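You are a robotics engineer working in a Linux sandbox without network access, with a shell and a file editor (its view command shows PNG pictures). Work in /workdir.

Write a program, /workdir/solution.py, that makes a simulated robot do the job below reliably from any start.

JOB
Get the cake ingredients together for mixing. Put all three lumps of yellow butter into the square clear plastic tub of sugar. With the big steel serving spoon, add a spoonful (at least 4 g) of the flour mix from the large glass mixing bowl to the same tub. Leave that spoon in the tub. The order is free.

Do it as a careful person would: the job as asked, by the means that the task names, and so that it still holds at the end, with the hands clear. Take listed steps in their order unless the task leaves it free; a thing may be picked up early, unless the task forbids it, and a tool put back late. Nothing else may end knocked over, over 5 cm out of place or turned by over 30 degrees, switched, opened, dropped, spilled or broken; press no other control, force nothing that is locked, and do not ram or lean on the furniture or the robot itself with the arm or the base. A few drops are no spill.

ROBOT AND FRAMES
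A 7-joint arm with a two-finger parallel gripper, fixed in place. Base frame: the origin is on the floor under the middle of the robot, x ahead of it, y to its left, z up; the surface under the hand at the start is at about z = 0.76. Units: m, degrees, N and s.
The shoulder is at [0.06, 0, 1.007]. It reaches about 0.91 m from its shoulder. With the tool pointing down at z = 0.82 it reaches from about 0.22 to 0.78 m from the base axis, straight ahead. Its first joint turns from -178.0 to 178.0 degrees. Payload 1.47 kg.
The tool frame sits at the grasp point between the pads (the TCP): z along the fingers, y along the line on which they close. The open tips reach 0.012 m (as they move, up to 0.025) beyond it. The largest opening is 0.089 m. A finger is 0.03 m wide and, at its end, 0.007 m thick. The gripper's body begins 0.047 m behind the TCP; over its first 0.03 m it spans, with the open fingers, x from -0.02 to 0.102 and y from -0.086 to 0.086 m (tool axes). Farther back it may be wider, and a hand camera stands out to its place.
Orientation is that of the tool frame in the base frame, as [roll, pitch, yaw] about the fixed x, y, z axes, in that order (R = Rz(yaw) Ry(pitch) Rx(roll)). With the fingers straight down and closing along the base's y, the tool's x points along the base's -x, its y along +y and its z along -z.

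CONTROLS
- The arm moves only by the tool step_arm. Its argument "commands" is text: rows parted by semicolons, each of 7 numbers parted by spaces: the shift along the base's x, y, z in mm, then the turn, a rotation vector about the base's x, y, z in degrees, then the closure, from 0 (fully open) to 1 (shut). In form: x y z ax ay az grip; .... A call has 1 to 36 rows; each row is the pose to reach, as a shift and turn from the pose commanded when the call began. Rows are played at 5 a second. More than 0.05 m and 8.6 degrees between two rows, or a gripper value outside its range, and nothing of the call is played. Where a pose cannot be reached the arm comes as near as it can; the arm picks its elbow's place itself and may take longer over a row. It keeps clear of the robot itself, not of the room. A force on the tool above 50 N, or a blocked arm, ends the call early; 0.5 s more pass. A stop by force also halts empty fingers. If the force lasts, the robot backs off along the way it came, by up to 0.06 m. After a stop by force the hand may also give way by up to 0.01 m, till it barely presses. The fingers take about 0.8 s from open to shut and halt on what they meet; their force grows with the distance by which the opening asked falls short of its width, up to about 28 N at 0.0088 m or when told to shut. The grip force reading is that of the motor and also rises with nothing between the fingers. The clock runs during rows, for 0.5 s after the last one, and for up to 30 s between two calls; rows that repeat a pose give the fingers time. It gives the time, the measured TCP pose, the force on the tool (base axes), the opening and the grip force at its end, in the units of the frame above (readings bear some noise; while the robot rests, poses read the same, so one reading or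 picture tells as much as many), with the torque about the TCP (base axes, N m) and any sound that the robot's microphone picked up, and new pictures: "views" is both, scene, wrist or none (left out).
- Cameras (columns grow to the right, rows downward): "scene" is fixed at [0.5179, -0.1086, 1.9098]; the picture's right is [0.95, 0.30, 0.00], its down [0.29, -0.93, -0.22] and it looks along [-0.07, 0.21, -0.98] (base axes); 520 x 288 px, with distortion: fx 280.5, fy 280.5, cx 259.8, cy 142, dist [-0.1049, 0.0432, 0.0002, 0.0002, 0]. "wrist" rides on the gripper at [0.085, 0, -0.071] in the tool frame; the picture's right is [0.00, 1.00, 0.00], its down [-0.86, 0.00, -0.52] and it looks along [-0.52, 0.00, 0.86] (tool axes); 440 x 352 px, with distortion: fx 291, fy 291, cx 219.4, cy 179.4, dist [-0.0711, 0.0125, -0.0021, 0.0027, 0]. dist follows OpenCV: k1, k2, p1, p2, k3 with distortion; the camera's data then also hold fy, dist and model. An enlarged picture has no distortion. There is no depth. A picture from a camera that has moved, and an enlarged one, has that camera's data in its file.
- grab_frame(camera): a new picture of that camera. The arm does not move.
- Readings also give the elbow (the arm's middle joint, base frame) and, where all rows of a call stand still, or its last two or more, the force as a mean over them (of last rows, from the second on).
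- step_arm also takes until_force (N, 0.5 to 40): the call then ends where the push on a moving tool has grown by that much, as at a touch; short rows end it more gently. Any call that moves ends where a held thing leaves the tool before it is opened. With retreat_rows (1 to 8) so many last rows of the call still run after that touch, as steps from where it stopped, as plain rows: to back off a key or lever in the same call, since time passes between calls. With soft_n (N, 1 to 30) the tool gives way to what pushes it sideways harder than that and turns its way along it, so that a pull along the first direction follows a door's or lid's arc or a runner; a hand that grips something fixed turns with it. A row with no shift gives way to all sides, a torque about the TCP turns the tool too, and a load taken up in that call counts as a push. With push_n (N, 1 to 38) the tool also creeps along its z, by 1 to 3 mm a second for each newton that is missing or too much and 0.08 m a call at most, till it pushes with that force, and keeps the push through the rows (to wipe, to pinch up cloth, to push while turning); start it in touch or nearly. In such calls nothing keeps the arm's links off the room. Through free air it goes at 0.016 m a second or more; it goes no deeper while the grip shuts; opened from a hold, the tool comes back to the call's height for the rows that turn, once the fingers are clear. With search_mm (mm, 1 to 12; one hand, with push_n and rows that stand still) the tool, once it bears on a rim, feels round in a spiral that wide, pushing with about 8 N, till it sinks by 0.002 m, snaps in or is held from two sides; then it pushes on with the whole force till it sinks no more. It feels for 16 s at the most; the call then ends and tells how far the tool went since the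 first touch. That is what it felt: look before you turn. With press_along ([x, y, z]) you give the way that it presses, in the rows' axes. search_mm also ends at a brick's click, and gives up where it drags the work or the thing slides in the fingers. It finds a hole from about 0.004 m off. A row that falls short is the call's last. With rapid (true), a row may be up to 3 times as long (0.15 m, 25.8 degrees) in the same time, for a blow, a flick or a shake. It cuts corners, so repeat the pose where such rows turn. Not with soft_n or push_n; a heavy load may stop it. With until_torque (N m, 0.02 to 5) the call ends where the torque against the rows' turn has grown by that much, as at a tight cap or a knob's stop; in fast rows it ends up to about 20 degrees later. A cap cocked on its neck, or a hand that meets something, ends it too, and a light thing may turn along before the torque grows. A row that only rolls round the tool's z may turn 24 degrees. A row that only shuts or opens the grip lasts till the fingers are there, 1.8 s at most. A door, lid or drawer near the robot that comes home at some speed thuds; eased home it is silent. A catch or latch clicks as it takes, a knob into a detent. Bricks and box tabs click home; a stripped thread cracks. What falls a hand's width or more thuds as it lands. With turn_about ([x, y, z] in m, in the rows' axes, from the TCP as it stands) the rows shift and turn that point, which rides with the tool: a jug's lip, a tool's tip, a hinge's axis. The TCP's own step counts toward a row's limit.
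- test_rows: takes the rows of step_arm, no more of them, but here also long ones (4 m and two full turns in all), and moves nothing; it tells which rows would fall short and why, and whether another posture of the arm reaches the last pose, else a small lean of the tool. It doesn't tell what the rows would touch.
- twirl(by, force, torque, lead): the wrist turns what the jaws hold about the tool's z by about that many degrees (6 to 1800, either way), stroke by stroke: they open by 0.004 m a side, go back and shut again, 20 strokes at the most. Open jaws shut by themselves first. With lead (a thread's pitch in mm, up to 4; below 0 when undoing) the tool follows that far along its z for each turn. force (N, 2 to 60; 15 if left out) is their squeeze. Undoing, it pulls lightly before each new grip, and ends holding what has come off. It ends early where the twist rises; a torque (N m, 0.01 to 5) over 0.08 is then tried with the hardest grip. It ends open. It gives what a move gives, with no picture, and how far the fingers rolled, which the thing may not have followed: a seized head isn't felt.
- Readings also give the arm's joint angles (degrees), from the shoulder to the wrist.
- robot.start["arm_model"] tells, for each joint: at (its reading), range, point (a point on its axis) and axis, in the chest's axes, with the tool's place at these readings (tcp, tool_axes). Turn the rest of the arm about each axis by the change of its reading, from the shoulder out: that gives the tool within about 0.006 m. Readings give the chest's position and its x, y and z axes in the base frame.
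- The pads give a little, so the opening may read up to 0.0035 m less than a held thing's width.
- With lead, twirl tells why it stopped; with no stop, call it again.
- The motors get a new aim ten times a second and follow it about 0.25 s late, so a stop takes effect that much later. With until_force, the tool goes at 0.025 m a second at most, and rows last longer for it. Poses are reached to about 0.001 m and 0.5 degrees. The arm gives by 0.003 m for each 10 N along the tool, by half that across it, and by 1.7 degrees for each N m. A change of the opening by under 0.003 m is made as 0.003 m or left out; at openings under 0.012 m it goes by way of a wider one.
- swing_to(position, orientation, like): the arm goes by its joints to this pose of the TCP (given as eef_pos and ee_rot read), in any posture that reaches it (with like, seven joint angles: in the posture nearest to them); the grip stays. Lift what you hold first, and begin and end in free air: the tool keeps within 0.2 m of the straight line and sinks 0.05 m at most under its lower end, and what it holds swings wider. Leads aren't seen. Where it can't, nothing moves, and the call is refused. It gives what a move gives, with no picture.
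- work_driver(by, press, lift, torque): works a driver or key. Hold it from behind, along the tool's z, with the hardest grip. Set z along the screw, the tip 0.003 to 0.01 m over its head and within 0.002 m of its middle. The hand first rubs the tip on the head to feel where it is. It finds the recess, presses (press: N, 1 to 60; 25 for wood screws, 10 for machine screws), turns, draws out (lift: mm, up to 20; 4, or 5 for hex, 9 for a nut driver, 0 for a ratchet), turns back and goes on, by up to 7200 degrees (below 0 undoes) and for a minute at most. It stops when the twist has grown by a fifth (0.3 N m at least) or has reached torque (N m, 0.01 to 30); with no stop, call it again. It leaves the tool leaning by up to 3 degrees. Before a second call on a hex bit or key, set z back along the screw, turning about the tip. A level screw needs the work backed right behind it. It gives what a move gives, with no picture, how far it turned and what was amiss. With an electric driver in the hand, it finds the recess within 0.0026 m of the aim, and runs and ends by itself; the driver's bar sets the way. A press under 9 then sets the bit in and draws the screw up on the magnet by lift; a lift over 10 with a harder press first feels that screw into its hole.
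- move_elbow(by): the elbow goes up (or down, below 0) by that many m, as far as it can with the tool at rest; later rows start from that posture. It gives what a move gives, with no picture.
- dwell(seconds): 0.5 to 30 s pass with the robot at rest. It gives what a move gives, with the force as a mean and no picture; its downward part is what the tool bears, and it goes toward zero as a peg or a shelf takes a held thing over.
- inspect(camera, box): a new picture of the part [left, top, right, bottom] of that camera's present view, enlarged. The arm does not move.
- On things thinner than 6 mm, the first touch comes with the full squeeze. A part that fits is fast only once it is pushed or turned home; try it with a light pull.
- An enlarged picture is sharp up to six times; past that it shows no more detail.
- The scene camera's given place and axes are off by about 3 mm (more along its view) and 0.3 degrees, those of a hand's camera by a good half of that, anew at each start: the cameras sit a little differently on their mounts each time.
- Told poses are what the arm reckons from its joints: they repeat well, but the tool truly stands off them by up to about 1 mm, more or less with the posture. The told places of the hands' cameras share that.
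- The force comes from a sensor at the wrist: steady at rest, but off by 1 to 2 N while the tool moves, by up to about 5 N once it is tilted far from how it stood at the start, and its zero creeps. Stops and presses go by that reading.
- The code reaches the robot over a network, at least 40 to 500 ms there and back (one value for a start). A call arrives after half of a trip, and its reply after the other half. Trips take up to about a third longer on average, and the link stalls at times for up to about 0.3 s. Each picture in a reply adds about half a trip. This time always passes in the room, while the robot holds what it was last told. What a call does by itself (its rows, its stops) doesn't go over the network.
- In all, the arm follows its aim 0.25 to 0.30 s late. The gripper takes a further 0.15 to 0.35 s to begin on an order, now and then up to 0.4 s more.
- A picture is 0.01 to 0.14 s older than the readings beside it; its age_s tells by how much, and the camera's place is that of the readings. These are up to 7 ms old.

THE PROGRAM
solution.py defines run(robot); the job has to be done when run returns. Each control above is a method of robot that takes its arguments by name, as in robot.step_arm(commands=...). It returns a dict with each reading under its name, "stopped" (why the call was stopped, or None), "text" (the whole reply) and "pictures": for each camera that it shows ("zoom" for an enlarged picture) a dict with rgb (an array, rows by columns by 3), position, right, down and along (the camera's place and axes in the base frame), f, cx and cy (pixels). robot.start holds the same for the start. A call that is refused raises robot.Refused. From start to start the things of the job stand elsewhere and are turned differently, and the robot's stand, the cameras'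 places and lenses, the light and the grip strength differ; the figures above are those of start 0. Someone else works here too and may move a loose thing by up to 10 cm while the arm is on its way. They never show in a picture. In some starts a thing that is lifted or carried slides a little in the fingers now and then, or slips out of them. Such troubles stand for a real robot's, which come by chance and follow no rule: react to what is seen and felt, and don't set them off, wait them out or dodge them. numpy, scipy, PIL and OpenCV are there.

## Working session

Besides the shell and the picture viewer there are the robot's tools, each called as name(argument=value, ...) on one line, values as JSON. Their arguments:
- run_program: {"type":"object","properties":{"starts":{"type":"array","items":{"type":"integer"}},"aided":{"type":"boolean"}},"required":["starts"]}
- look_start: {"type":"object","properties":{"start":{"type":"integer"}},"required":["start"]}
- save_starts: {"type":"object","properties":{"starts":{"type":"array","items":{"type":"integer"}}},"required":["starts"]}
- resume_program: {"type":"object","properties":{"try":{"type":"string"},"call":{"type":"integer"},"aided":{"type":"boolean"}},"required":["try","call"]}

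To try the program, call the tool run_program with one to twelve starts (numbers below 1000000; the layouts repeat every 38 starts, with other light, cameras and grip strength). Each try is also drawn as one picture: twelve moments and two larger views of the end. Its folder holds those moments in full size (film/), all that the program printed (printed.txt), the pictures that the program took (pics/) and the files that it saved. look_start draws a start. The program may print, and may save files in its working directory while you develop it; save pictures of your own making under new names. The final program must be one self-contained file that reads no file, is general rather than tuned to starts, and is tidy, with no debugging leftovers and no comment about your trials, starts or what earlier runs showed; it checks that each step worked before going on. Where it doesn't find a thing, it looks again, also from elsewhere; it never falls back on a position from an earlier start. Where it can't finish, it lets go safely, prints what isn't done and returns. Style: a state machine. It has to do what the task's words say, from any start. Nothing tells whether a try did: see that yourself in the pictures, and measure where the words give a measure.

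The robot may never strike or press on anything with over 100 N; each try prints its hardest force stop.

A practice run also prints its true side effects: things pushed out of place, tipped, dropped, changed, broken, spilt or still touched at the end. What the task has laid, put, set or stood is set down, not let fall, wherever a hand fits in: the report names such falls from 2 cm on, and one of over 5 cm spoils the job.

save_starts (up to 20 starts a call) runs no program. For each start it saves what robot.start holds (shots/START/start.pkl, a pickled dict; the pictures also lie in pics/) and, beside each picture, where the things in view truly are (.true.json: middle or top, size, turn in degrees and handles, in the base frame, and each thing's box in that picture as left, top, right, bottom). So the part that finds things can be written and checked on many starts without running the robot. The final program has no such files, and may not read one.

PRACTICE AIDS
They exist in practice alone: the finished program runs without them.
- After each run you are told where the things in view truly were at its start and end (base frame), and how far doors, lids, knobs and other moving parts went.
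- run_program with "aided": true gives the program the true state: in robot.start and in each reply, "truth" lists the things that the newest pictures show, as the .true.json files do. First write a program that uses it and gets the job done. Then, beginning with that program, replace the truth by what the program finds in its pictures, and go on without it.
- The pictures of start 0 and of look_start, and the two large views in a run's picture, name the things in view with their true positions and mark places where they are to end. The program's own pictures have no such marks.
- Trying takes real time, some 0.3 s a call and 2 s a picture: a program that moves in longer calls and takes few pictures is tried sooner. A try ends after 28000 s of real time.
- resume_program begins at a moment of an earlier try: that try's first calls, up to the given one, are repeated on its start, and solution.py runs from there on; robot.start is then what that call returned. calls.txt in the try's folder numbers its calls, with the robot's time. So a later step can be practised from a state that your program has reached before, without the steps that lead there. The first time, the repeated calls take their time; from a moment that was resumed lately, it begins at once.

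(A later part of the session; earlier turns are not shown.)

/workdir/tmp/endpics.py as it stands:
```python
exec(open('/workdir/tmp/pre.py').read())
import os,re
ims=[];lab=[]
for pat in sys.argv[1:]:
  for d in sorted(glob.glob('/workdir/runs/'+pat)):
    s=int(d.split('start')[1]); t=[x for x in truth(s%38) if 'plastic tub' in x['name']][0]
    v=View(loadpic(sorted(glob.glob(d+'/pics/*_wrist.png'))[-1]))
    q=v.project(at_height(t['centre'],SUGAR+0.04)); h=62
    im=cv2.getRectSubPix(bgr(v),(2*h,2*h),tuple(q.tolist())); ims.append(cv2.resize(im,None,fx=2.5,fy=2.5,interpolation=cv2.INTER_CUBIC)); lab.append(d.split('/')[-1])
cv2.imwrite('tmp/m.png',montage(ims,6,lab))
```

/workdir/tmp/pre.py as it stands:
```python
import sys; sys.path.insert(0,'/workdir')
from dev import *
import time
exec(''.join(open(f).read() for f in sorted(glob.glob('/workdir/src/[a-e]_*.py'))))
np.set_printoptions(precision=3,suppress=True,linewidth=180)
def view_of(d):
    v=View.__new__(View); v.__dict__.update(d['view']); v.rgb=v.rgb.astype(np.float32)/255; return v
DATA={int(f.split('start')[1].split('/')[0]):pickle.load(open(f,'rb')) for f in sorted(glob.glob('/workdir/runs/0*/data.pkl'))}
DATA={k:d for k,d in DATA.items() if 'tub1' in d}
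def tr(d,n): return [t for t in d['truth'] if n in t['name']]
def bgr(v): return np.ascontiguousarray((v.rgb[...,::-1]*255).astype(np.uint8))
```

```bash
cd /workdir; ls; cat build.sh; wc -l src/*.py solution.py
```

```text
__pycache__
build.sh
dev.py
devsrc
exp1.py
exp2.py
exp3.py
exp4.py
exp5.py
exp6.py
lib.py
log.txt
montage.py
pics
runs
shots
solution.py
src
start0
tmp
#!/bin/bash
# build.sh [dev files...]: core pieces, then any dev pieces
cd /workdir
cat src/*.py "$@" | python3 -c "import sys; print(sys.stdin.read().rstrip())" > solution.py
python3 -m py_compile solution.py && wc -l solution.py
   322 src/a_base.py
   234 src/b_arm.py
   156 src/c_view.py
   264 src/d_find.py
   207 src/e_plan.py
   399 src/f_job.py
  1624 solution.py
  3206 total
```

```bash
cd /workdir; cat src/a_base.py src/b_arm.py
```

```text
"""Put three lumps of butter, a spoonful of flour and the serving spoon into the tub of sugar.

The job is a state machine (class Job):

    for each lump:  survey > size_up_lump > grip_lump > carry_lump > release_lump
    then:           survey > size_up_spoon > grip_spoon > scoop > level_spoon > carry_spoon > pour
                    > leave_spoon > check
    when needed:    search, refill, recover, give_up

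Lengths are in m and angles in degrees, in the base frame.
"""

import itertools
from dataclasses import dataclass, replace

import cv2
import numpy as np
from scipy import ndimage
from scipy.optimize import least_squares, minimize
from scipy.spatial.transform import Rotation

TABLE = 0.76
UP = np.array([0.0, 0.0, 1.0])
TRAVEL = TABLE + 0.23  # height of the TCP at which a held lump clears the tub and the spoon
REACH = 0.98  # nothing farther from the base axis can be picked up
LUMPS = 3

TUB_RIM = TABLE + 0.142
SUGAR = TABLE + 0.02
BOWL_RIM = TABLE + 0.106
BOWL_RADIUS = 0.107
FLOUR = TABLE + 0.05

OPENING = 0.0888
JAW_ROOM = 0.024  # how much wider than a lump the jaws stand as they go round it
RELEASE_ROOM = 0.011  # how much they open to let go of it
SPOON_GAP = 0.03  # their opening round the spoon's handle
TOUCH, EMPTY, SLACK, FIRM, IDEAL, CRUSHING = 0.45, 0.8, 3.6, 5.2, 8.8, 12.5  # squeezes on butter, in N
BUTTER_STIFFNESS = 1750.0  # N of squeeze for each m by which the jaws are asked to close

CARRY = TUB_RIM + 0.055  # height at which the spoon's head is carried
LEVEL = 2.0  # tilt at which the spoon carries flour over the table
SCOOPED = 5.0  # its tilt as it comes out of the flour
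SETTLE = 22.0  # tilt at which loose flour drops off over the bowl
STEEP = 24.0  # tilt beyond which the rest is not safe over the table
SPILLING = 40.0  # tilt beyond which too little of it may be left

ARM_RADIUS = 0.06  # of the wrist and the forearm
CAMERA_ON_TOOL = np.array([0.085, 0.0, -0.071])
CAMERA_PITCH = 31.0  # the wrist camera looks this far back from the tool's z
WOOD = (0.7, 0.44, 0.29)  # the table's colour in white light


class Trouble(Exception):
    """A step did not work; the job looks again and goes on from what it sees."""


# ---------------------------------------------------------------- geometry


def wrap(angle, period=360.0):
    return (angle + period / 2) % period - period / 2


def toward(heading, rise=0.0):
    """Unit vector(s) with this heading and this angle above the horizontal."""
    heading, rise = np.broadcast_arrays(np.radians(heading), np.radians(rise))
    return np.stack([np.cos(rise) * np.cos(heading), np.cos(rise) * np.sin(heading), np.sin(rise)], -1)


def bearing(vector):
    return float(np.degrees(np.arctan2(vector[1], vector[0])))


def level_gap(a, b):
    return float(np.hypot(a[0] - b[0], a[1] - b[1]))


def at_height(point, z):
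    return np.array([point[0], point[1], z])


def normalised(vectors):
    return vectors / np.linalg.norm(vectors, axis=-1, keepdims=True)


def grid(*axes):
    return np.array(list(itertools.product(*axes)), float)


@dataclass
class Pose:
    """A tool pose with level jaws: the camera is on the heading's side, and the fingers lean that way."""

    p: np.ndarray
    heading: float
    lean: float = 0.0

    @property
    def axes(self):
        x, z = toward(self.heading, self.lean), toward(self.heading, self.lean - 90)
        return np.column_stack([x, np.cross(z, x), z])

    def to_base(self, points):
        return self.p + points @ self.axes.T

    def to_tool(self, points):
        return (points - self.p) @ self.axes

    def shifted(self, shift):
        return replace(self, p=self.p + shift)

    def backed(self, distance):
        return self.shifted(-distance * self.axes[:, 2])

    def is_like(self, other):
        turn = np.hypot(wrap(self.heading - other.heading), self.lean - other.lean)
        return bool(level_gap(self.p, other.p) < 0.015 and turn < 20)

    @classmethod
    def of(cls, position, axes):
        heading = wrap(bearing(axes[:, 1]) + 90)
        return cls(position, heading, float(np.degrees(np.arctan2(axes[:, 2] @ toward(heading), -axes[2, 2]))))

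    @classmethod
    def holding(cls, on_tool, place, heading, lean):
        """The pose that brings a point which rides on the tool to this place."""
        return cls(place - cls(np.zeros(3), heading, lean).to_base(on_tool), heading, lean)

    @classmethod
    def viewing(cls, target, distance, heading, lean):
        """The pose from which the wrist camera has the target in the middle of its picture."""
        camera = target - distance * toward(heading, lean - CAMERA_PITCH - 90)
        return cls.holding(CAMERA_ON_TOOL, camera, heading, lean)


def finger_reach(gap):
    """How far the fingertips stand out beyond the TCP."""
    return 0.026 - 0.0135 * (gap / OPENING) ** 3


def finger_points(gap):
    """Points on the fingers and their linkage, in tool axes."""
    half, tip = gap / 2, finger_reach(gap)
    knuckle = np.array([0.055 + 0.35 * gap, -0.037 - 3.4 * gap**2])
    link = np.vstack([np.linspace([half + 0.016, tip - 0.04], knuckle, 8), np.linspace(knuckle, [0.052, -0.08], 4)])
    side = np.vstack([
        grid((-0.016, 0, 0.016), [half + 0.007], tip - np.linspace(0, 0.037, 5)),
        grid((-0.009, 0.009), [half + 0.013], tip - np.linspace(0.008, 0.04, 4)),
        [(x, y, z) for x in (-0.007, 0.007) for y, z in link],
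    ])
    return np.vstack([side, side * [1, -1, 1]])


def hand_points(gap):
    """Points on the whole hand: fingers, body, connector box and camera."""
    return np.vstack([
        finger_points(gap),
        grid((-0.021, 0.021), np.linspace(-0.052, 0.052, 11), [-0.045]),
        grid((-0.027, 0.027), np.linspace(-0.052, 0.052, 5), [-0.075]),
        grid((-0.038, 0.038), (-0.045, 0, 0.045), (-0.12, -0.16)),
        grid((-0.057, -0.035), (-0.022, 0, 0.022), (-0.078, -0.118)),
        grid([0.074], (-0.015, 0, 0.015), [-0.074]),
        grid([0.1], (-0.015, 0, 0.015), [-0.06]),
        grid([0.114], (-0.015, 0, 0.015), [-0.085]),
    ])


def wrist_points():
    """Where the middle of the wrist may be: it stands off the tool's z, on whichever side the arm chooses."""
    return 0.076 * toward(np.arange(0, 360, 30)) + [0, 0, -0.247]


# ---------------------------------------------------------------- the things


@dataclass
class Lump:
    """A lump of butter as a rounded block (a superellipsoid) that stands on the table."""

    centre: np.ndarray
    yaw: float = 0.0
    half: tuple = (0.021, 0.021, 0.024)

    POWER = 2.8

    @property
    def axes(self):
        return np.column_stack([toward(self.yaw), toward(self.yaw + 90), UP])

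    def extent(self, directions):
        """How far it reaches from its centre along each direction."""
        dual = self.POWER / (self.POWER - 1)
        return (np.abs(directions @ self.axes * self.half) ** dual).sum(-1) ** (1 / dual)

    def slant(self, direction):
        """Angle between a direction and the line through the two points that flat jaws touch along it."""
        local = direction @ self.axes * self.half
        touch = self.axes @ (self.half * np.sign(local) * np.abs(local) ** (1 / (self.POWER - 1)))
        return float(np.degrees(np.arccos(min(normalised(touch) @ direction, 1.0))))

    def surface(self):
        rays = toward(*grid(range(0, 360, 30), range(-90, 91, 30)).T)
        rays /= ((np.abs(rays) ** self.POWER).sum(-1) ** (1 / self.POWER))[:, None]
        return self.centre + (rays * self.half) @ self.axes.T


@dataclass
class Tub:
    """The tapered tub with rounded corners; its centre is given at the height of the rim."""

    centre: np.ndarray
    yaw: float

    @staticmethod
    def outline(yaw, half):
        """Points round a square with the rim's rounded corners, from its middle."""
        angles = np.radians(np.arange(2.5, 360, 5))
        power = 4.75
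        radii = half / (np.abs(np.cos(angles)) ** power + np.abs(np.sin(angles)) ** power) ** (1 / power)
        return radii[:, None] * toward(yaw + np.degrees(angles))

    def outside_wall(self, points):
        """Level distance from the inner face of the wall, below zero within the tub."""
        local = np.abs((points - self.centre) @ np.column_stack([toward(self.yaw), toward(self.yaw + 90)]))
        half = np.interp(points[..., 2], (SUGAR, TUB_RIM), (0.047, 0.055))
        corner = np.interp(points[..., 2], (SUGAR, TUB_RIM), (0.018, 0.024))
        beyond = local - (half - corner)[..., None]
        return np.linalg.norm(np.maximum(beyond, 0), axis=-1) + np.minimum(beyond.max(-1), 0) - corner

    def clearance(self, points):
        level = np.abs(self.outside_wall(points) - 0.0045) - 0.0045
        above = points[..., 2] - TUB_RIM
        return np.where(above > 0, np.hypot(np.maximum(level, 0), above), np.maximum(level, above))

    def corners(self):
        return [wrap(self.yaw + 45 + 90 * k) for k in range(4)]

    def corner_near(self, heading):
        return heading + wrap(self.yaw + 45 - heading, 90)

    def spot(self, heading, distance, z):
        return at_height(self.centre + distance * toward(heading), z)


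@dataclass
class Spoon:
    """The serving spoon; heading and tilt are those of the way from its head to the end of its handle."""

    centre: np.ndarray
    heading: float
    tilt: float

    TIP, HEAD, END = -0.1225, -0.087, 0.1255
    STATIONS = (-0.1225, -0.087, -0.045, -0.02, 0.002, 0.024, 0.044, 0.064, 0.084, 0.104, 0.117, 0.1255)
    HALF_WIDTH = (0.006, 0.02, 0.0028, 0.0028, 0.0033, 0.004, 0.005, 0.0062, 0.0075, 0.0082, 0.0078, 0.003)
    ARCH = (0.001, -0.001, 0.003, 0.0058, 0.0065, 0.0058, 0.0035, 0.0005, -0.0022, -0.004, -0.0042, -0.0042)

    @property
    def axes(self):
        along, up = toward(self.heading, self.tilt), toward(self.heading, self.tilt + 90)
        return np.column_stack([along, np.cross(up, along), up])

    @classmethod
    def resting(cls, middle, radius, floor, heading, offset, station):
        """In a vessel: its tip is at the height of the floor, and this station is on the rim round the middle,
        with the handle so far to the left of it."""
        rim = middle + 0.003 * UP + offset * toward(heading + 90) + np.sqrt(radius**2 - offset**2) * toward(heading)
        length, _, arch = cls.local(station) - cls.local(cls.TIP)
        tilt = np.degrees(np.arcsin(min((rim[2] - floor) / length, 1.0)) - np.arctan2(arch, length))
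        return cls(rim - cls(np.zeros(3), heading, tilt).point(station), heading, tilt)

    @classmethod
    def half_width(cls, station):
        return np.interp(station, cls.STATIONS, cls.HALF_WIDTH)

    @classmethod
    def local(cls, station, across=0.0):
        station, across = np.broadcast_arrays(station, across)
        return np.stack([station, across, np.interp(station, cls.STATIONS, cls.ARCH)], -1)

    def point(self, station, across=0.0):
        return self.centre + self.local(station, across) @ self.axes.T


@dataclass
class SpoonHold:
    """How the spoon sits in the fingers: by how much it is steeper than the tool leans.

    The handle tapers, so it is held by the front edges of the pads, and there it swivels when it slides.
    """

    pitch: float

    STATION = 0.016
    PIVOT = np.array([0.018, 0.0, 0.006])

    def spoon(self, pose):
        spoon = Spoon(np.zeros(3), pose.heading, pose.lean + self.pitch)
        return replace(spoon, centre=pose.to_base(self.PIVOT) - spoon.point(self.STATION))

    def pose(self, station, place, heading, tilt):
        """The tool pose that brings a station of the spoon to this place, with this heading and tilt."""
        pose = Pose(np.zeros(3), heading, tilt - self.pitch)
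        return pose.shifted(place - self.spoon(pose).point(station))

    def steepest(self, poses):
        """The greatest tilt that the spoon has in these poses."""
        return max(pose.lean for pose in poses) + self.pitch

    def outline(self):
        """Points on the spoon, in tool axes."""
        pose, stations = Pose(np.zeros(3), 0.0), np.arange(Spoon.TIP, Spoon.END, 0.005)
        points = self.spoon(pose).point(stations, np.outer([-1, 0, 1], Spoon.half_width(stations)))
        return pose.to_tool(points.reshape(-1, 3))


def bowl_clearance(bowl, points):
    level = np.linalg.norm((points - bowl)[..., :2], axis=-1) - BOWL_RADIUS
    return np.hypot(np.maximum(level, 0), np.maximum(points[..., 2] - BOWL_RIM, 0))


# ---------------------------------------------------------------- the arm


class Kinematics:
    """The arm's model, used to tell which poses are in comfortable reach."""

    STRETCHED = 34.0  # least angle of the elbow that leaves some reach in hand

    def __init__(self, start):
        model, chest = start["arm_model"], np.array(start["chest axes"])
        self.points = np.array(start["chest position"]) + np.array(model["point"]) @ chest
        self.axes = normalised(np.array(model["axis"]) @ chest)
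        self.at = np.array(model["at"])
        self.tcp = np.array(start["eef_pos"])
        self.tool = Rotation.from_euler("xyz", start["ee_rot"], degrees=True).as_matrix()
        self.low, self.high = (np.array(model["range"]) + [12, -12]).T
        self.low[3] = self.STRETCHED
        self.shoulder = self.points[0]

    def azimuth(self, point):
        return bearing(point - self.shoulder)

    def forward(self, angles):
        """The TCP, the tool's axes, and the point and the axis of each joint."""
        turn, shift, points, axes = np.eye(3), np.zeros(3), [], []
        steps = Rotation.from_rotvec(self.axes * np.radians(angles - self.at)[:, None]).as_matrix()
        for point, axis, step in zip(self.points, self.axes, steps):
            points.append(turn @ point + shift)
            axes.append(turn @ axis)
            shift, turn = shift + turn @ (point - step @ point), turn @ step
        return turn @ self.tcp + shift, turn @ self.tool, np.array(points), np.array(axes)

    def solve(self, pose):
        """Joint angles for the pose with the elbow up, or None."""
        azimuth, goal = self.azimuth(pose.p), pose.axes
        angles = np.clip([azimuth, 25, 0, 90, 0, 60, wrap(azimuth - pose.heading)], self.low, self.high)
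        for _ in range(40):
            tcp, tool, points, axes = self.forward(angles)
            error = np.r_[pose.p - tcp, 0.2 * Rotation.from_matrix(goal @ tool.T).as_rotvec()]
            if np.linalg.norm(error) < 0.001:
                return angles
            jacobian = np.hstack([np.cross(axes, tcp - points), 0.2 * axes]).T
            free = np.array([1, 1, 0.1, 1, 1, 1, 1.0])
            step = free * (jacobian.T @ np.linalg.solve(jacobian * free @ jacobian.T + 2e-4 * np.eye(6), error))
            step = np.degrees(step)
            angles = np.clip(angles + step * min(1.0, 25 / np.abs(step).max()), self.low, self.high)
        return None

    def reaches(self, *poses):
        return all(self.solve(pose) is not None for pose in poses)

    def forearm(self, pose):
        """Points from the elbow to the wrist, for a pose that is in reach."""
        points = self.forward(self.solve(pose))[2]
        return np.linspace(points[3], points[5], 20)

    def raised(self, pose, z):
        """The pose at this height or above, drawn in toward the shoulder as far as the reach demands."""
        high = replace(pose, p=at_height(pose.p, max(z, pose.p[2])))
        for inward in np.arange(0, 0.2, 0.015):
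            drawn = high.shifted(-inward * toward(self.azimuth(pose.p)))
            if self.reaches(drawn):
                return drawn
        return high

    def hidden(self, angles, eye, targets):
        """Which of the targets the arm hides from an eye."""
        tcp, tool, points, _ = self.forward(angles)
        chain = [points[0] - 0.27 * UP, points[0], points[2], points[3], points[5], points[6], tcp - 0.06 * tool[:, 2]]
        radii = (0.075, 0.09, 0.075, 0.085, 0.06, 0.052)
        balls = np.vstack([np.linspace(a, b, 10) for a, b in zip(chain, chain[1:])]) - eye
        rays = normalised(targets - eye)
        off_ray = (balls**2).sum(-1) - (rays @ balls.T) ** 2
        return (off_ray < np.repeat(radii, 10) ** 2).any(-1)


def closure(gap):
    return min(max(1 - gap / OPENING, 0.0), 1.0)


class Arm:
    """Moves the tool along smooth paths and keeps the newest readings."""

    ROW_TIME = 0.2
    MOST_ROWS = 36
    LEAST_STEP = 0.0032  # of the jaws

    def __init__(self, robot):
        self.robot = robot
        self.model = Kinematics(robot.start)
        self.asked = OPENING
        self.reading = robot.start
        self.aim = self.measured()

    def measured(self):
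        turn = Rotation.from_euler("xyz", self.reading["ee_rot"], degrees=True)
        return np.array(self.reading["eef_pos"], float), turn.as_matrix()

    @property
    def pose(self):
        return Pose.of(*self.aim)

    @property
    def angles(self):
        return np.array(self.reading["joint angles"])

    @property
    def gap(self):
        return self.reading["finger_gap"]

    @property
    def squeeze(self):
        return self.reading["grasp_force"]

    @property
    def leant(self):
        """Whether a link of the arm touched something in the last move."""
        return "leant on" in self.reading["text"]

    def look(self, camera):
        return View(self.robot.grab_frame(camera=camera)["pictures"][camera])

    def enlarge(self, camera, view, target, radius):
        """An enlarged picture of what lies within the radius of the target, or None if it is out of view."""
        half = radius * view.f / np.linalg.norm(target - view.eye)
        middle = view.project(target)
        if not view.contains(middle):
            return None
        box = np.clip([middle - half, middle + half], 0, view.size).round().astype(int).ravel().tolist()
        return View(self.robot.inspect(camera=camera, box=box)["pictures"]["zoom"])

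    def play(self, rows, **options):
        """Run rows of (position, axes); returns whether the last one was reached."""
        position, axes = self.aim
        steps = [(*(1000 * (p - position)), *Rotation.from_matrix(r @ axes.T).as_rotvec(degrees=True)) for p, r in rows]
        text = "; ".join(" ".join(f"{value:.3f}" for value in (*step, closure(self.asked))) for step in steps)
        self.reading = self.robot.step_arm(commands=text, **options)
        position, axes = self.measured()
        miss = np.linalg.norm(position - rows[-1][0])
        twist = np.degrees(Rotation.from_matrix(axes @ rows[-1][1].T).magnitude())
        arrived = not self.reading["stopped"] and miss < 0.004 and twist < 2
        self.aim = rows[-1] if arrived else (position, axes)
        if "left the tool" in (self.reading["stopped"] or ""):
            raise Trouble("the held thing slipped")
        return arrived

    def rows_along(self, poses, speed, turn_rate):
        """Rows that follow straight legs between the poses, starting and ending gently."""
        knots = np.array([[*pose.p, pose.heading, pose.lean] for pose in [self.pose, *poses]])
        knots[:, 3] = np.unwrap(knots[:, 3], period=360)
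        legs = np.diff(knots, axis=0)
        spans = np.maximum(np.linalg.norm(legs[:, :3], axis=1) / speed, np.hypot(legs[:, 3], legs[:, 4]) / turn_rate)
        clock = np.r_[0, np.cumsum(spans + 1e-6)]
        count = int(np.ceil(clock[-1] / self.ROW_TIME)) + 2
        pace = np.minimum(np.minimum(np.arange(1, count + 1), np.arange(count, 0, -1)), 3)
        times = clock[-1] * np.cumsum(pace) / pace.sum()
        values = np.column_stack([np.interp(times, clock, column) for column in knots.T])
        return [(row[:3], Pose(row[:3], *row[3:]).axes) for row in values]

    def move(self, *poses, speed=0.2, turn_rate=38.0):
        rows = self.rows_along(poses, speed, turn_rate)
        rows.append(rows[-1])
        for first in range(0, len(rows), self.MOST_ROWS):
            if not self.play(rows[first:first + self.MOST_ROWS]):
                raise Trouble(f"the arm did not reach its pose ({self.reading['stopped'] or 'it fell short'})")

    def feel(self, pose, force):
        """Move slowly to the pose; returns False if a touch ended the move first."""
        return self.play(self.rows_along([pose], 0.04, 20.0)[:self.MOST_ROWS], until_force=force)

    def travel(self, pose, height=TRAVEL, **pace):
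        """Go up, round the shoulder to above the pose, and down to it; the wrist turns the way that it has room."""
        polar = []
        for end, turned in ((self.pose, -self.angles[6]), (pose, 0.0)):
            end = self.model.raised(end, height)
            azimuth = self.model.azimuth(end.p)
            polar.append([azimuth, level_gap(end.p, self.model.shoulder), end.p[2],
                          turned + wrap(end.heading - azimuth - turned), end.lean])
        arc = [Pose(at_height(self.model.shoulder + radius * toward(azimuth), z), azimuth + turn, lean)
               for azimuth, radius, z, turn, lean in np.linspace(*polar, 9)]
        self.move(*(self.model.raised(one, TABLE) for one in arc), pose, **pace)

    def rise(self, height):
        """Go straight up by this much, or by as much of it as is in reach."""
        for pose in (self.pose.shifted(share * height * UP) for share in (1, 0.6, 0.3)):
            if self.model.reaches(pose):
                return self.move(pose, speed=0.08)

    def raise_elbow(self):
        """In free air, swing the elbow back up if it has drifted to one side; the tool ends where it was."""
        angles = self.model.solve(self.pose)
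        if abs(self.angles[2]) > 20 and angles is not None:
            turn = Rotation.from_matrix(self.aim[1]).as_euler("xyz", degrees=True)
            self.reading = self.robot.swing_to(
                position=self.aim[0].tolist(), orientation=turn.tolist(), like=angles.tolist())
            self.aim = self.measured()

    def rest(self, seconds):
        self.reading = self.robot.dwell(seconds=seconds)

    def ask_gap(self, gap):
        """Have the jaws go to this opening along with the next move."""
        self.asked = float(np.clip(gap, 0, OPENING))

    def set_gap(self, *gaps):
        """Take the jaws to these openings, one after the other, with the arm at rest."""
        self.ask_gap(gaps[-1])
        self.reading = self.robot.step_arm(commands="; ".join(f"0 0 0 0 0 0 {closure(gap):.4f}" for gap in gaps))
        if self.reading["stopped"]:
            self.aim = self.measured()

    def close_gently(self, width):
        """Close on a soft thing that is no wider than this, until the jaws hold it firmly without crushing it.

        The jaws make no small step, and they hunt between a light touch and a firm hold. So each new opening is
        reached in one stride from where they stand clear: finely spaced ones up to the touch, then the hold.
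        """
        self.set_gap(width)
        clear = width + self.LEAST_STEP
        for _ in range(90):
            if FIRM <= self.squeeze <= CRUSHING:
                return
            if self.asked < 0.022:
                break
            if self.squeeze < TOUCH:
                clear, gap = self.asked + self.LEAST_STEP, self.asked - 0.0005
            else:
                gap = self.asked - (IDEAL - self.squeeze) / BUTTER_STIFFNESS
            self.set_gap(clear, gap)
            if self.reading["stopped"]:
                self.set_gap(gap)
        raise Trouble("the fingers found nothing to hold")
```

```bash
cd /workdir; cat src/f_job.py
```

```text
# ---------------------------------------------------------------- the job


class Job:
    """The state machine. Each state is a method that does one step, checks it and returns the next state."""

    MOST_TROUBLES = 16
    MOST_MISSES = 4  # at one place of a lump
    MOST_REFILLS = 3

    def __init__(self, robot):
        self.robot = robot
        self.arm = Arm(robot)
        self.model = self.arm.model
        self.scene = View(robot.start["pictures"]["scene"])
        self.work = self.model.azimuth(self.scene.at_level(self.scene.size / 2, TABLE))
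        self.tub = self.bowl = self.spoon = self.lump = self.target = self.grip = None
        self.held = None  # points on the lump in the fingers, in tool axes
        self.hold = None  # how the spoon sits in the fingers
        self.butter = np.zeros((0, 3))
        self.missed = []  # places where a lump could not be taken, once for each time
        self.blocked = []  # poses round a lump that the hand did not get to
        self.troubles = self.refills = self.lumps_in = self.lumps_lost = 0
        self.slipped = False  # a lump has left the fingers, and it may have fallen into the tub
        self.fallen_in = 0  # lumps that seem to have done so; they count only once the table is seen to be clear
        self.flour_in = self.spoon_in = False

    def run(self):
        state = self.survey
        while state:
            try:
                state = state()
            except (Trouble, self.robot.Refused) as trouble:
                print(f"{state.__name__}: {trouble}")
                self.troubles += 1
                if self.troubles < self.MOST_TROUBLES:
                    state = self.recover
                else:
                    state = self.give_up if self.troubles == self.MOST_TROUBLES else None
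        self.report()

    def report(self):
        undone = [f"{LUMPS - self.lumps_in} of the lumps of butter"] * (self.lumps_in < LUMPS)
        undone += ["a spoonful of flour"] * (not self.flour_in) + ["the spoon"] * (not self.spoon_in)
        if undone:
            print(f"Not done. Not known to be in the tub: {', '.join(undone)}.")
        else:
            print("Done: the butter, a spoonful of flour and the spoon are in the tub.")

    # -------- looking round

    @property
    def wants_lump(self):
        return self.held is None and self.hold is None and self.lumps_in + self.lumps_lost < LUMPS

    def misses(self, place):
        return sum(level_gap(place, other) < 0.03 for other in self.missed)

    def park(self, side):
        """Take the hand so far round from the work, out of the scene camera's way."""
        azimuth = float(np.clip(self.work + side * (1 if self.work > -30 else -1), -130, 110))
        place = at_height(self.model.shoulder + 0.42 * toward(azimuth), TABLE + 0.34)
        self.arm.travel(Pose(place, azimuth, 10), TRAVEL + 0.04)
        self.arm.raise_elbow()

    def take_stock(self, camera):
        """Note where a new picture shows the tub, the bowl and the next lump; returns the next state, if known."""
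        view = self.arm.look(camera)
        if camera == "scene":
            self.scene = view
        lumps, tubs, bowls = likely_places(
            view, lambda place: camera == "scene" and self.model.hidden(self.arm.angles, view.eye, place))

        def closer(places, radius):
            views = (self.arm.enlarge(camera, view, place, radius) if camera == "scene" else view for place in places)
            return ((place, near) for place, near in zip(places, views) if near is not None)

        for place, near in closer(([self.tub.centre] if self.tub else []) + tubs[:7], 0.15):
            if tub := find_tub(near, place, 0.11):
                butter = butter_in(near, tub)
                if self.slipped and len(butter) > len(self.butter) + 18:
                    self.fallen_in += 1
                self.tub, self.butter, self.slipped = tub, butter, False
                break
        for place, near in closer(bowls[:7] if self.bowl is None else [], 0.18):
            bowl, score = find_bowl(near, place, 0.06)
            if score + find_spoon(near, bowl)[1] > 0.9:
                self.bowl = bowl
                break
        lumps = [place for place in lumps if self.wants_lump and self.target is None
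                 and self.misses(place) < self.MOST_MISSES
                 and (self.tub is None or self.tub.outside_wall(place) > 0.015)]
        for place, near in closer(sorted(lumps[:5], key=self.misses), 0.07):
            if any(level_gap(one.centre, place) < 0.03 for one in find_lumps(near)):
                self.target = place
                break
        return self.next_step()

    def next_step(self):
        if self.tub is None:
            return None
        if self.held is not None:
            return self.carry_lump
        if self.wants_lump:
            return None if self.target is None else self.size_up_lump
        return None if self.bowl is None else self.size_up_spoon

    def survey(self):
        """With the arm aside, look over the table with the scene camera."""
        self.target = None
        self.park(-80)
        return self.take_stock("scene") or self.search

    def search(self):
        """Look again with the arm on the other side, then with the wrist camera behind the tub and all round."""
        self.park(80)
        if state := self.take_stock("scene"):
            return state
        places = [self.tub.spot(bearing(self.tub.centre - self.scene.eye), 0.1, TABLE)] if self.tub else []
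        for radius, turns in ((0.72, (60, 30, 0, -30, -60)), (0.42, (-50, 0, 50))):
            places += [at_height(self.model.shoulder + radius * toward(self.work + turn), TABLE) for turn in turns]
        if self.held is None:
            self.arm.ask_gap(OPENING)
        for place in places:
            self.arm.travel(plan_overlook(self.model, place, 0.45), TRAVEL + 0.08)
            if state := self.take_stock("wrist"):
                return state
        if self.tub and self.wants_lump:
            print("search: no more butter that can be taken is to be seen on the table")
            self.lumps_in = min(self.lumps_in + self.fallen_in, LUMPS)
            self.lumps_lost = LUMPS - self.lumps_in
            return self.survey
        print(f"search: the {'bowl with the spoon' if self.tub else 'tub'} is not to be seen")
        return self.give_up

    # -------- the butter

    def size_up_lump(self):
        """Look at the lump from above, after a miss from another side, and choose the grip."""
        aside = (0.0, 0.08, -0.08)[self.misses(self.target) % 3] * toward(self.model.azimuth(self.target) + 90)
        self.arm.ask_gap(OPENING)
        self.arm.travel(plan_overlook(self.model, self.target + aside, 0.32))
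        self.arm.raise_elbow()
        view = self.arm.look("wrist")
        self.tub = find_tub(view, self.tub.centre, 0.02) or self.tub
        near = [one for one in find_lumps(view)
                if level_gap(one.centre, self.target) < 0.13 and self.tub.outside_wall(one.centre) > 0.01]
        if not near:
            raise Trouble("no lump lies where one was expected")
        self.lump = min(near, key=lambda one: level_gap(one.centre, self.target)).lump()
        self.target = self.lump.centre
        self.grip = plan_lump_grip(self.model, self.lump, [self.scene, view], self.tub, self.bowl, self.blocked)
        return self.grip_lump

    def grip_lump(self):
        """Lower the open jaws round the lump, see that it is between them, and close them gently."""
        grip = self.grip
        self.arm.ask_gap(grip.width + JAW_ROOM)
        self.blocked.append(grip.pose)
        self.arm.travel(grip.entry)
        if not self.arm.feel(grip.pose, 3.0) or self.arm.leant:
            self.arm.move(grip.entry, speed=0.06)
            raise Trouble("something was in the way as the fingers went round the lump")
        self.blocked.pop()
        if not shows_butter(self.arm.look("wrist"), self.lump):
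            self.arm.move(grip.entry, speed=0.06)
            raise Trouble("the lump is not between the fingers")
        self.arm.close_gently(grip.width + 0.007)
        self.held = grip.pose.to_tool(self.lump.surface())
        self.arm.move(grip.pose.shifted(0.008 * UP), speed=0.03)
        self.keep_lump()
        self.arm.move(grip.entry, speed=0.08)
        return self.carry_lump

    def keep_lump(self):
        """Make sure that the lump is still in the fingers, and take up any slack."""
        if self.arm.squeeze < EMPTY:
            raise Trouble("the lump has left the fingers")
        if self.arm.squeeze < SLACK:
            self.arm.set_gap(self.arm.asked - Arm.LEAST_STEP)

    def release_pose(self, headings):
        spoon_heading = plan_heading(self.model, SpoonHold(8.0), self.bowl, self.tub, self.butter)
        return plan_release(self.model, self.tub, headings, self.held, self.arm.gap, self.butter, spoon_heading)

    def carry_lump(self):
        """Bring the lump over the tub and find the tub from close by."""
        self.keep_lump()
        release = self.release_pose(self.tub.corners())
        self.arm.travel(replace(release, p=at_height(release.p, TRAVEL)))
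        self.keep_lump()
        self.tub = find_tub(self.arm.look("wrist"), self.tub.centre, 0.12)
        return self.release_lump if self.tub else self.survey

    def release_lump(self):
        """Lower the lump into the tub as far as the hand fits, let go, and see that it lies there."""
        release = self.release_pose([self.tub.corner_near(self.arm.pose.heading)])
        self.arm.travel(replace(release, p=at_height(release.p, TUB_RIM + 0.05)), TUB_RIM + 0.06)
        self.arm.feel(release, 2.5)
        if self.arm.pose.to_base(self.held)[:, 2].min() > TUB_RIM - 0.012:
            raise Trouble("the lump met something before it was in the tub")
        self.arm.set_gap(self.arm.gap + RELEASE_ROOM)
        self.held = None
        self.arm.move(replace(release, p=at_height(self.arm.pose.p, TRAVEL)), speed=0.08)
        if not len(butter_in(self.arm.look("wrist"), self.tub)):
            raise Trouble("no butter shows in the tub")
        self.lumps_in += 1
        return self.survey

    # -------- the flour and the spoon

    def size_up_spoon(self):
        """Look down on the bowl and find the spoon in it."""
        self.arm.ask_gap(OPENING)
        for distance, inward in ((0.3, -0.02), (0.36, 0.04)):
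            place = self.bowl - inward * toward(self.model.azimuth(self.bowl))
            self.arm.travel(plan_overlook(self.model, place, distance))
            self.arm.raise_elbow()
            view = self.arm.look("wrist")
            bowl, rim_score = find_bowl(view, self.bowl, 0.12)
            self.spoon, score = find_spoon(view, bowl)
            if rim_score > 0.25 and score > 0.42:
                self.bowl = bowl
                return self.grip_spoon
        self.bowl = None
        raise Trouble("the spoon is not to be seen in the bowl")

    def grip_spoon(self):
        """Take the handle by its edges, near the spoon's middle."""
        hold, pose = plan_spoon_grip(self.model, self.spoon)
        self.arm.ask_gap(SPOON_GAP)
        self.arm.travel(pose.backed(0.05))
        if not self.arm.feel(pose, 3.0):
            raise Trouble("the fingers met something on their way round the handle")
        self.arm.set_gap(0.0)
        self.keep_spoon()
        self.hold = hold
        return self.scoop

    def keep_spoon(self):
        if not 0.004 < self.arm.gap < 0.018:
            raise Trouble("the handle is not in the fingers")

    def shows_flour(self, view, **strictness):
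        """Whether a wrist picture shows flour on the spoon; if so, note how the spoon sits in the fingers now."""
        self.keep_spoon()
        hold = find_load(view, Pose.of(*self.arm.measured()), self.hold, **strictness)
        self.hold = hold or self.hold
        return hold is not None

    def well_filled(self, poses):
        """Whether there is flour on the spoon, and it has not been tilted too far in these poses."""
        return self.shows_flour(self.arm.look("wrist")) and self.hold.steepest(poses) < SPILLING

    def scoop(self):
        """Draw the buried head up through the flour, so that it comes out heaped."""
        dig = plan_dig(self.model, self.hold, self.arm.pose)
        self.arm.move(*dig, speed=0.025, turn_rate=12)
        return self.level_spoon if self.well_filled(dig[-1:]) else self.refill

    def level_spoon(self):
        """Over the bowl, let loose flour drop off, turn the spoon the way that it will pour, and level it."""
        hold = self.hold
        heading = plan_heading(self.model, hold, self.bowl, self.tub, self.butter)
        if heading is None:
            return self.refill
        carry = plan_carry(self.model, hold, over_bowl(self.model, self.bowl), self.tub, heading)
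        if hold.steepest(carry) > STEEP and self.refills < self.MOST_REFILLS - 1:
            return self.refill
        settle = np.clip(hold.steepest(carry) + 10, SETTLE, SPILLING - 6)
        turn = plan_turn(self.model, hold, self.arm.pose, self.bowl, heading, settle)
        self.arm.move(*turn, carry[0], speed=0.08, turn_rate=30)
        if not self.well_filled(turn):
            return self.refill
        return self.level_spoon if self.hold.pitch > hold.pitch + 4 else self.carry_spoon

    def carry_spoon(self):
        """Carry the spoon straight to the tub, and look at both from there."""
        spoon = self.hold.spoon(self.arm.pose)
        self.arm.move(*plan_carry(self.model, self.hold, spoon.point(Spoon.HEAD), self.tub, spoon.heading), speed=0.1)
        view = self.arm.look("wrist")
        if not self.shows_flour(view, least=0.38):
            raise Trouble("the flour is no longer on the spoon")
        outline = self.hold.outline()
        screens = (finger_points(self.arm.gap), outline[outline[:, 0] > 0])
        tub = find_tub(view, self.tub.centre, 0.12, [self.arm.pose.to_base(points) for points in screens])
        if tub is None:
            raise Trouble("the tub is not under the spoon")
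        self.tub = tub
        return self.pour

    def pour(self):
        """Tip the flour off within the tub, and once more if it clings."""
        spoon = self.hold.spoon(self.arm.pose)
        heading = self.tub.corner_near(spoon.heading)
        above = plan_carry(self.model, self.hold, spoon.point(Spoon.HEAD), self.tub, heading)[-1]
        tipping = plan_pour(self.model, self.hold, self.tub, heading)
        for poses, turn_rate in (([above, *tipping], 18), (tipping[-2:], 40)):
            self.arm.move(*poses, speed=0.04, turn_rate=turn_rate)
            self.arm.rest(1.0)
            self.keep_spoon()
            self.flour_in = find_load(self.arm.look("wrist"), self.arm.pose, self.hold) is None
            if self.flour_in:
                break
        return self.leave_spoon

    def let_go_of_spoon(self):
        self.arm.set_gap(SPOON_GAP)
        self.spoon, self.hold = self.hold.spoon(self.arm.pose), None
        self.arm.move(self.arm.pose.backed(0.03).shifted(0.02 * UP), speed=0.06)
        self.arm.rise(0.09)

    def put_spoon_back(self, heading):
        """Push the spoon deep into the flour, with its handle this way, and lean it on the bowl's rim."""
        *above, deep, leaning = plan_plunge(self.model, self.hold, self.bowl, heading)
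        turn = plan_turn(self.model, self.hold, self.arm.pose, self.bowl, heading)
        self.arm.move(*turn, *above, speed=0.08, turn_rate=30)
        if not self.arm.feel(deep, 4.0):
            self.arm.rise(0.01)
            self.arm.feel(replace(leaning, p=at_height(leaning.p, self.arm.pose.p[2] - 0.01)), 4.0)
        self.arm.feel(leaning, 4.0)
        self.let_go_of_spoon()

    def refill(self):
        """Stand the spoon in a fresh part of the flour, to take it anew."""
        self.refills += 1
        if self.refills > self.MOST_REFILLS:
            print("refill: no spoonful of flour could be brought to the tub")
            return self.give_up
        azimuth = self.model.azimuth(self.bowl)
        away = -np.sign(wrap(bearing(self.tub.centre - self.bowl) - azimuth))
        self.put_spoon_back(azimuth + away * (80 if self.refills % 2 else 10))
        return self.size_up_spoon

    def leave_spoon(self):
        """Stand the spoon's tip on what is in the tub, lean the handle toward the rim and let go."""
        rest = plan_spoon_rest(self.model, self.tub, self.hold, self.arm.pose.heading)
        self.arm.move(rest.shifted(0.065 * UP), speed=0.04, turn_rate=18)
        self.arm.feel(rest, 1.5)
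        self.arm.feel(plan_spoon_lean(self.tub, self.hold, self.arm.pose), 1.5)
        self.let_go_of_spoon()
        return self.check

    def check(self):
        """With the hand clear, see that the spoon has stayed in the tub."""
        self.arm.ask_gap(OPENING)
        for distance, sideways in ((0.32, 0.0), (0.36, 0.06), (0.36, -0.06)):
            place = self.tub.spot(self.model.azimuth(self.tub.centre) + 90, sideways, TUB_RIM)
            self.arm.travel(plan_overlook(self.model, place, distance), TRAVEL + 0.08)
            self.spoon_in = shows_handle(self.arm.look("wrist"), self.tub, self.spoon.heading)
            if self.spoon_in:
                break
        return None

    # -------- when a step has failed

    def recover(self):
        """Go on from what the fingers hold now."""
        self.arm.rest(1.0)
        if self.hold is not None and self.arm.gap > 0.004:
            if self.flour_in:
                return self.leave_spoon
            if self.hold.spoon(self.arm.pose).point(Spoon.TIP)[2] < TUB_RIM + 0.01:
                self.arm.rise(0.07)
            self.arm.move(*plan_turn(self.model, self.hold, self.arm.pose, self.bowl, self.arm.pose.heading), speed=0.1)
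            self.take_stock("scene")
            return self.level_spoon
        if self.hold is not None and self.tub.outside_wall(self.hold.spoon(self.arm.pose).point(Spoon.HEAD)) < 0:
            self.let_go_of_spoon()
            return self.check
        if self.held is not None and self.arm.squeeze > EMPTY:
            return self.carry_lump if self.tub else self.survey
        if self.target is not None:
            self.missed.append(self.target)
        self.slipped = self.held is not None
        self.held = self.hold = None
        self.arm.set_gap(max(self.arm.gap + RELEASE_ROOM, SPOON_GAP))
        if self.arm.pose.p[2] < TRAVEL:
            self.arm.rise(0.07)
        return self.survey

    def give_up(self):
        """Put back whatever is held, and take the hand clear."""
        if self.held is not None:
            self.arm.travel(self.grip.entry)
            self.arm.feel(self.grip.pose, 2.5)
        elif self.hold is not None:
            self.put_spoon_back(self.model.azimuth(self.bowl))
        self.arm.set_gap(max(self.arm.gap + RELEASE_ROOM, SPOON_GAP))
        self.held = self.hold = None
        self.arm.rise(0.07)
        self.park(-80)
        return None


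def run(robot):
    Job(robot).run()
```

```bash
cd /workdir; cat devsrc/shim.py; ./build.sh devsrc/shim.py; python3 tmp/endpics.py '038*'; cat tmp/t_sq.py
```

```text
# ---- practice shim
import builtins, traceback, time as _time, functools
_log=open('log.txt','w')
def log(*a): builtins.print(*a,file=_log,flush=True)
def print(*a): log('!!',*a); builtins.print(*a)
np.set_printoptions(precision=3,suppress=True,linewidth=200)
class Spy:
    def __init__(s,robot): s.r=robot; s.n=0; s.start=robot.start; s.Refused=robot.Refused; s.truth=robot.start.get('truth')
    def __getattr__(s,name):
        def call(**kw):
            s.n+=1; r=getattr(s.r,name)(**kw)
            if 'eef_pos' in r and name!='grab_frame':
                ask=f" ask {(1-float(kw['commands'].split()[-1]))*OPENING:.4f}" if 'commands' in kw else ''
                log(f"  {s.n} {name} t{r['time']} p{r['eef_pos']} rot{r['ee_rot']} F{r.get('mean force',r['ft_force']) if name=='dwell' else r['ft_force']}{' M%s'%r['moment'] if name=='dwell' else ''} gap {r['finger_gap']} sq {r['grasp_force']}{ask} q{np.round(r['joint angles']).astype(int).tolist()}",(r['stopped'] or '').split(';')[0])
            else: log(f"  {s.n} {name} {kw.get('camera','')}")
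            for line in r['text'].split('\n'):
                if any(w in line for w in ('sound','short','thud','heard','leant','hardest')): log('     >>',line)
                if 'leant' in line: builtins.print('LEANT',s.n,line)
            if r.get('truth') and r.get('pictures'):
                s.truth=r['truth']
                log('     T',' | '.join(f"{t['name'].split()[-1]} {t['centre']} y{t.get('yaw')} t{t.get('tilt')}" for t in r['truth'] if any(w in t['name'] for w in ('butter piece','plastic tub','serving spoon'))))
                sp=[t for t in r['truth'] if 'serving spoon' in t['name']]; job=s.job
                if sp and job.hold is not None:
                    ps=job.arm.pose; t=sp[0]
                    log('     H',(1000*ps.to_tool(np.array(t['centre']))).round(1),'pitch %.0f'%(t['tilt']-ps.lean),'yaw %.0f'%wrap(t['yaw']+180-ps.heading),'tilt',t['tilt'],'| believed',(1000*ps.to_tool(job.hold.spoon(ps).centre)).round(1),job.hold)
            return r
        return call
def _wrap(name,fn):
    @functools.wraps(fn)
    def state(self):
        log('STATE',name,'cpu %.1f'%_time.process_time())
        nxt=fn(self)
        log('   ->',{'survey':lambda:(self.tub,self.bowl,self.target,len(self.butter)),'size_up_lump':lambda:(self.lump,self.grip),'carry_lump':lambda:self.tub,'carry_spoon':lambda:(self.tub,self.hold),'scoop':lambda:self.hold,'level_spoon':lambda:self.hold,'size_up_spoon':lambda:(self.bowl,self.spoon),'grip_spoon':lambda:self.hold,'pour':lambda:self.flour_in}.get(name,lambda:'')())
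        return nxt
    return state
for _n in 'survey search size_up_lump grip_lump carry_lump release_lump size_up_spoon grip_spoon scoop level_spoon carry_spoon pour refill leave_spoon check recover give_up'.split():
    if hasattr(Job,_n): setattr(Job,_n,_wrap(_n,getattr(Job,_n)))
SETUP=lambda job:None
def run(robot):
    try:
        spy=Spy(robot); spy.job=Job(spy); SETUP(spy.job); spy.job.run()
    except Exception: traceback.print_exc(file=_log); _log.flush(); builtins.print('CRASH')
1624 solution.py
import re,glob,numpy as np
seqs=[]
for f in sorted(glob.glob('runs/02[89]*/log.txt')+glob.glob('runs/03*/log.txt')):
    st=None; row=[]
    for l in open(f):
        if l.startswith('STATE'):
            st=l.split()[1]
            if st in('size_up_lump','recover','survey') and row: seqs.append((f[5:17],row)); row=[]
        m=re.search(r'^\s+(\d+) step_arm t(\S+) p(\[.*?\]).* gap (\S+) sq (\S+) ask (\S+) q\[.*?\](.*)',l)
        if m and st in('grip_lump','carry_lump','release_lump'): row.append((round(1000*float(m[6]),1),round(1000*float(m[4]),1),float(m[5]),m[3],m[7].strip()))
first=[];multi=[];peak=[]
for name,row in seqs:
    i=next((k for k,r in enumerate(row) if r[2]>=0.45 and k>2),None)
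    if i is None: continue
    j=next((k for k in range(i,len(row)) if row[k][3]!=row[i][3] and abs(eval(row[k][3])[2]-eval(row[i][3])[2])>0.003),len(row))
    clo=row[i:j]; rest=[r for r in row[j:] if r[2]>0.3]
    if len(clo)>1: first.append((clo[0][2],clo[0][0]-clo[1][0],clo[1][2]))
    peak.append(max(r[2] for r in row))
    if len(clo)>2 or any(r[0]!=clo[-1][0] for r in rest): print(name,' '.join(f"{r[0]}>{r[1]}:{r[2]}" for r in clo),'|',' '.join(f"{r[0]}>{r[1]}:{r[2]}" for r in rest))
a=np.array(first); print(len(a),'first stride result',np.percentile(a[:,2],[0,1,5,25,50,75,95,99,100])); print('peak',np.sort(peak)[-14:])
```

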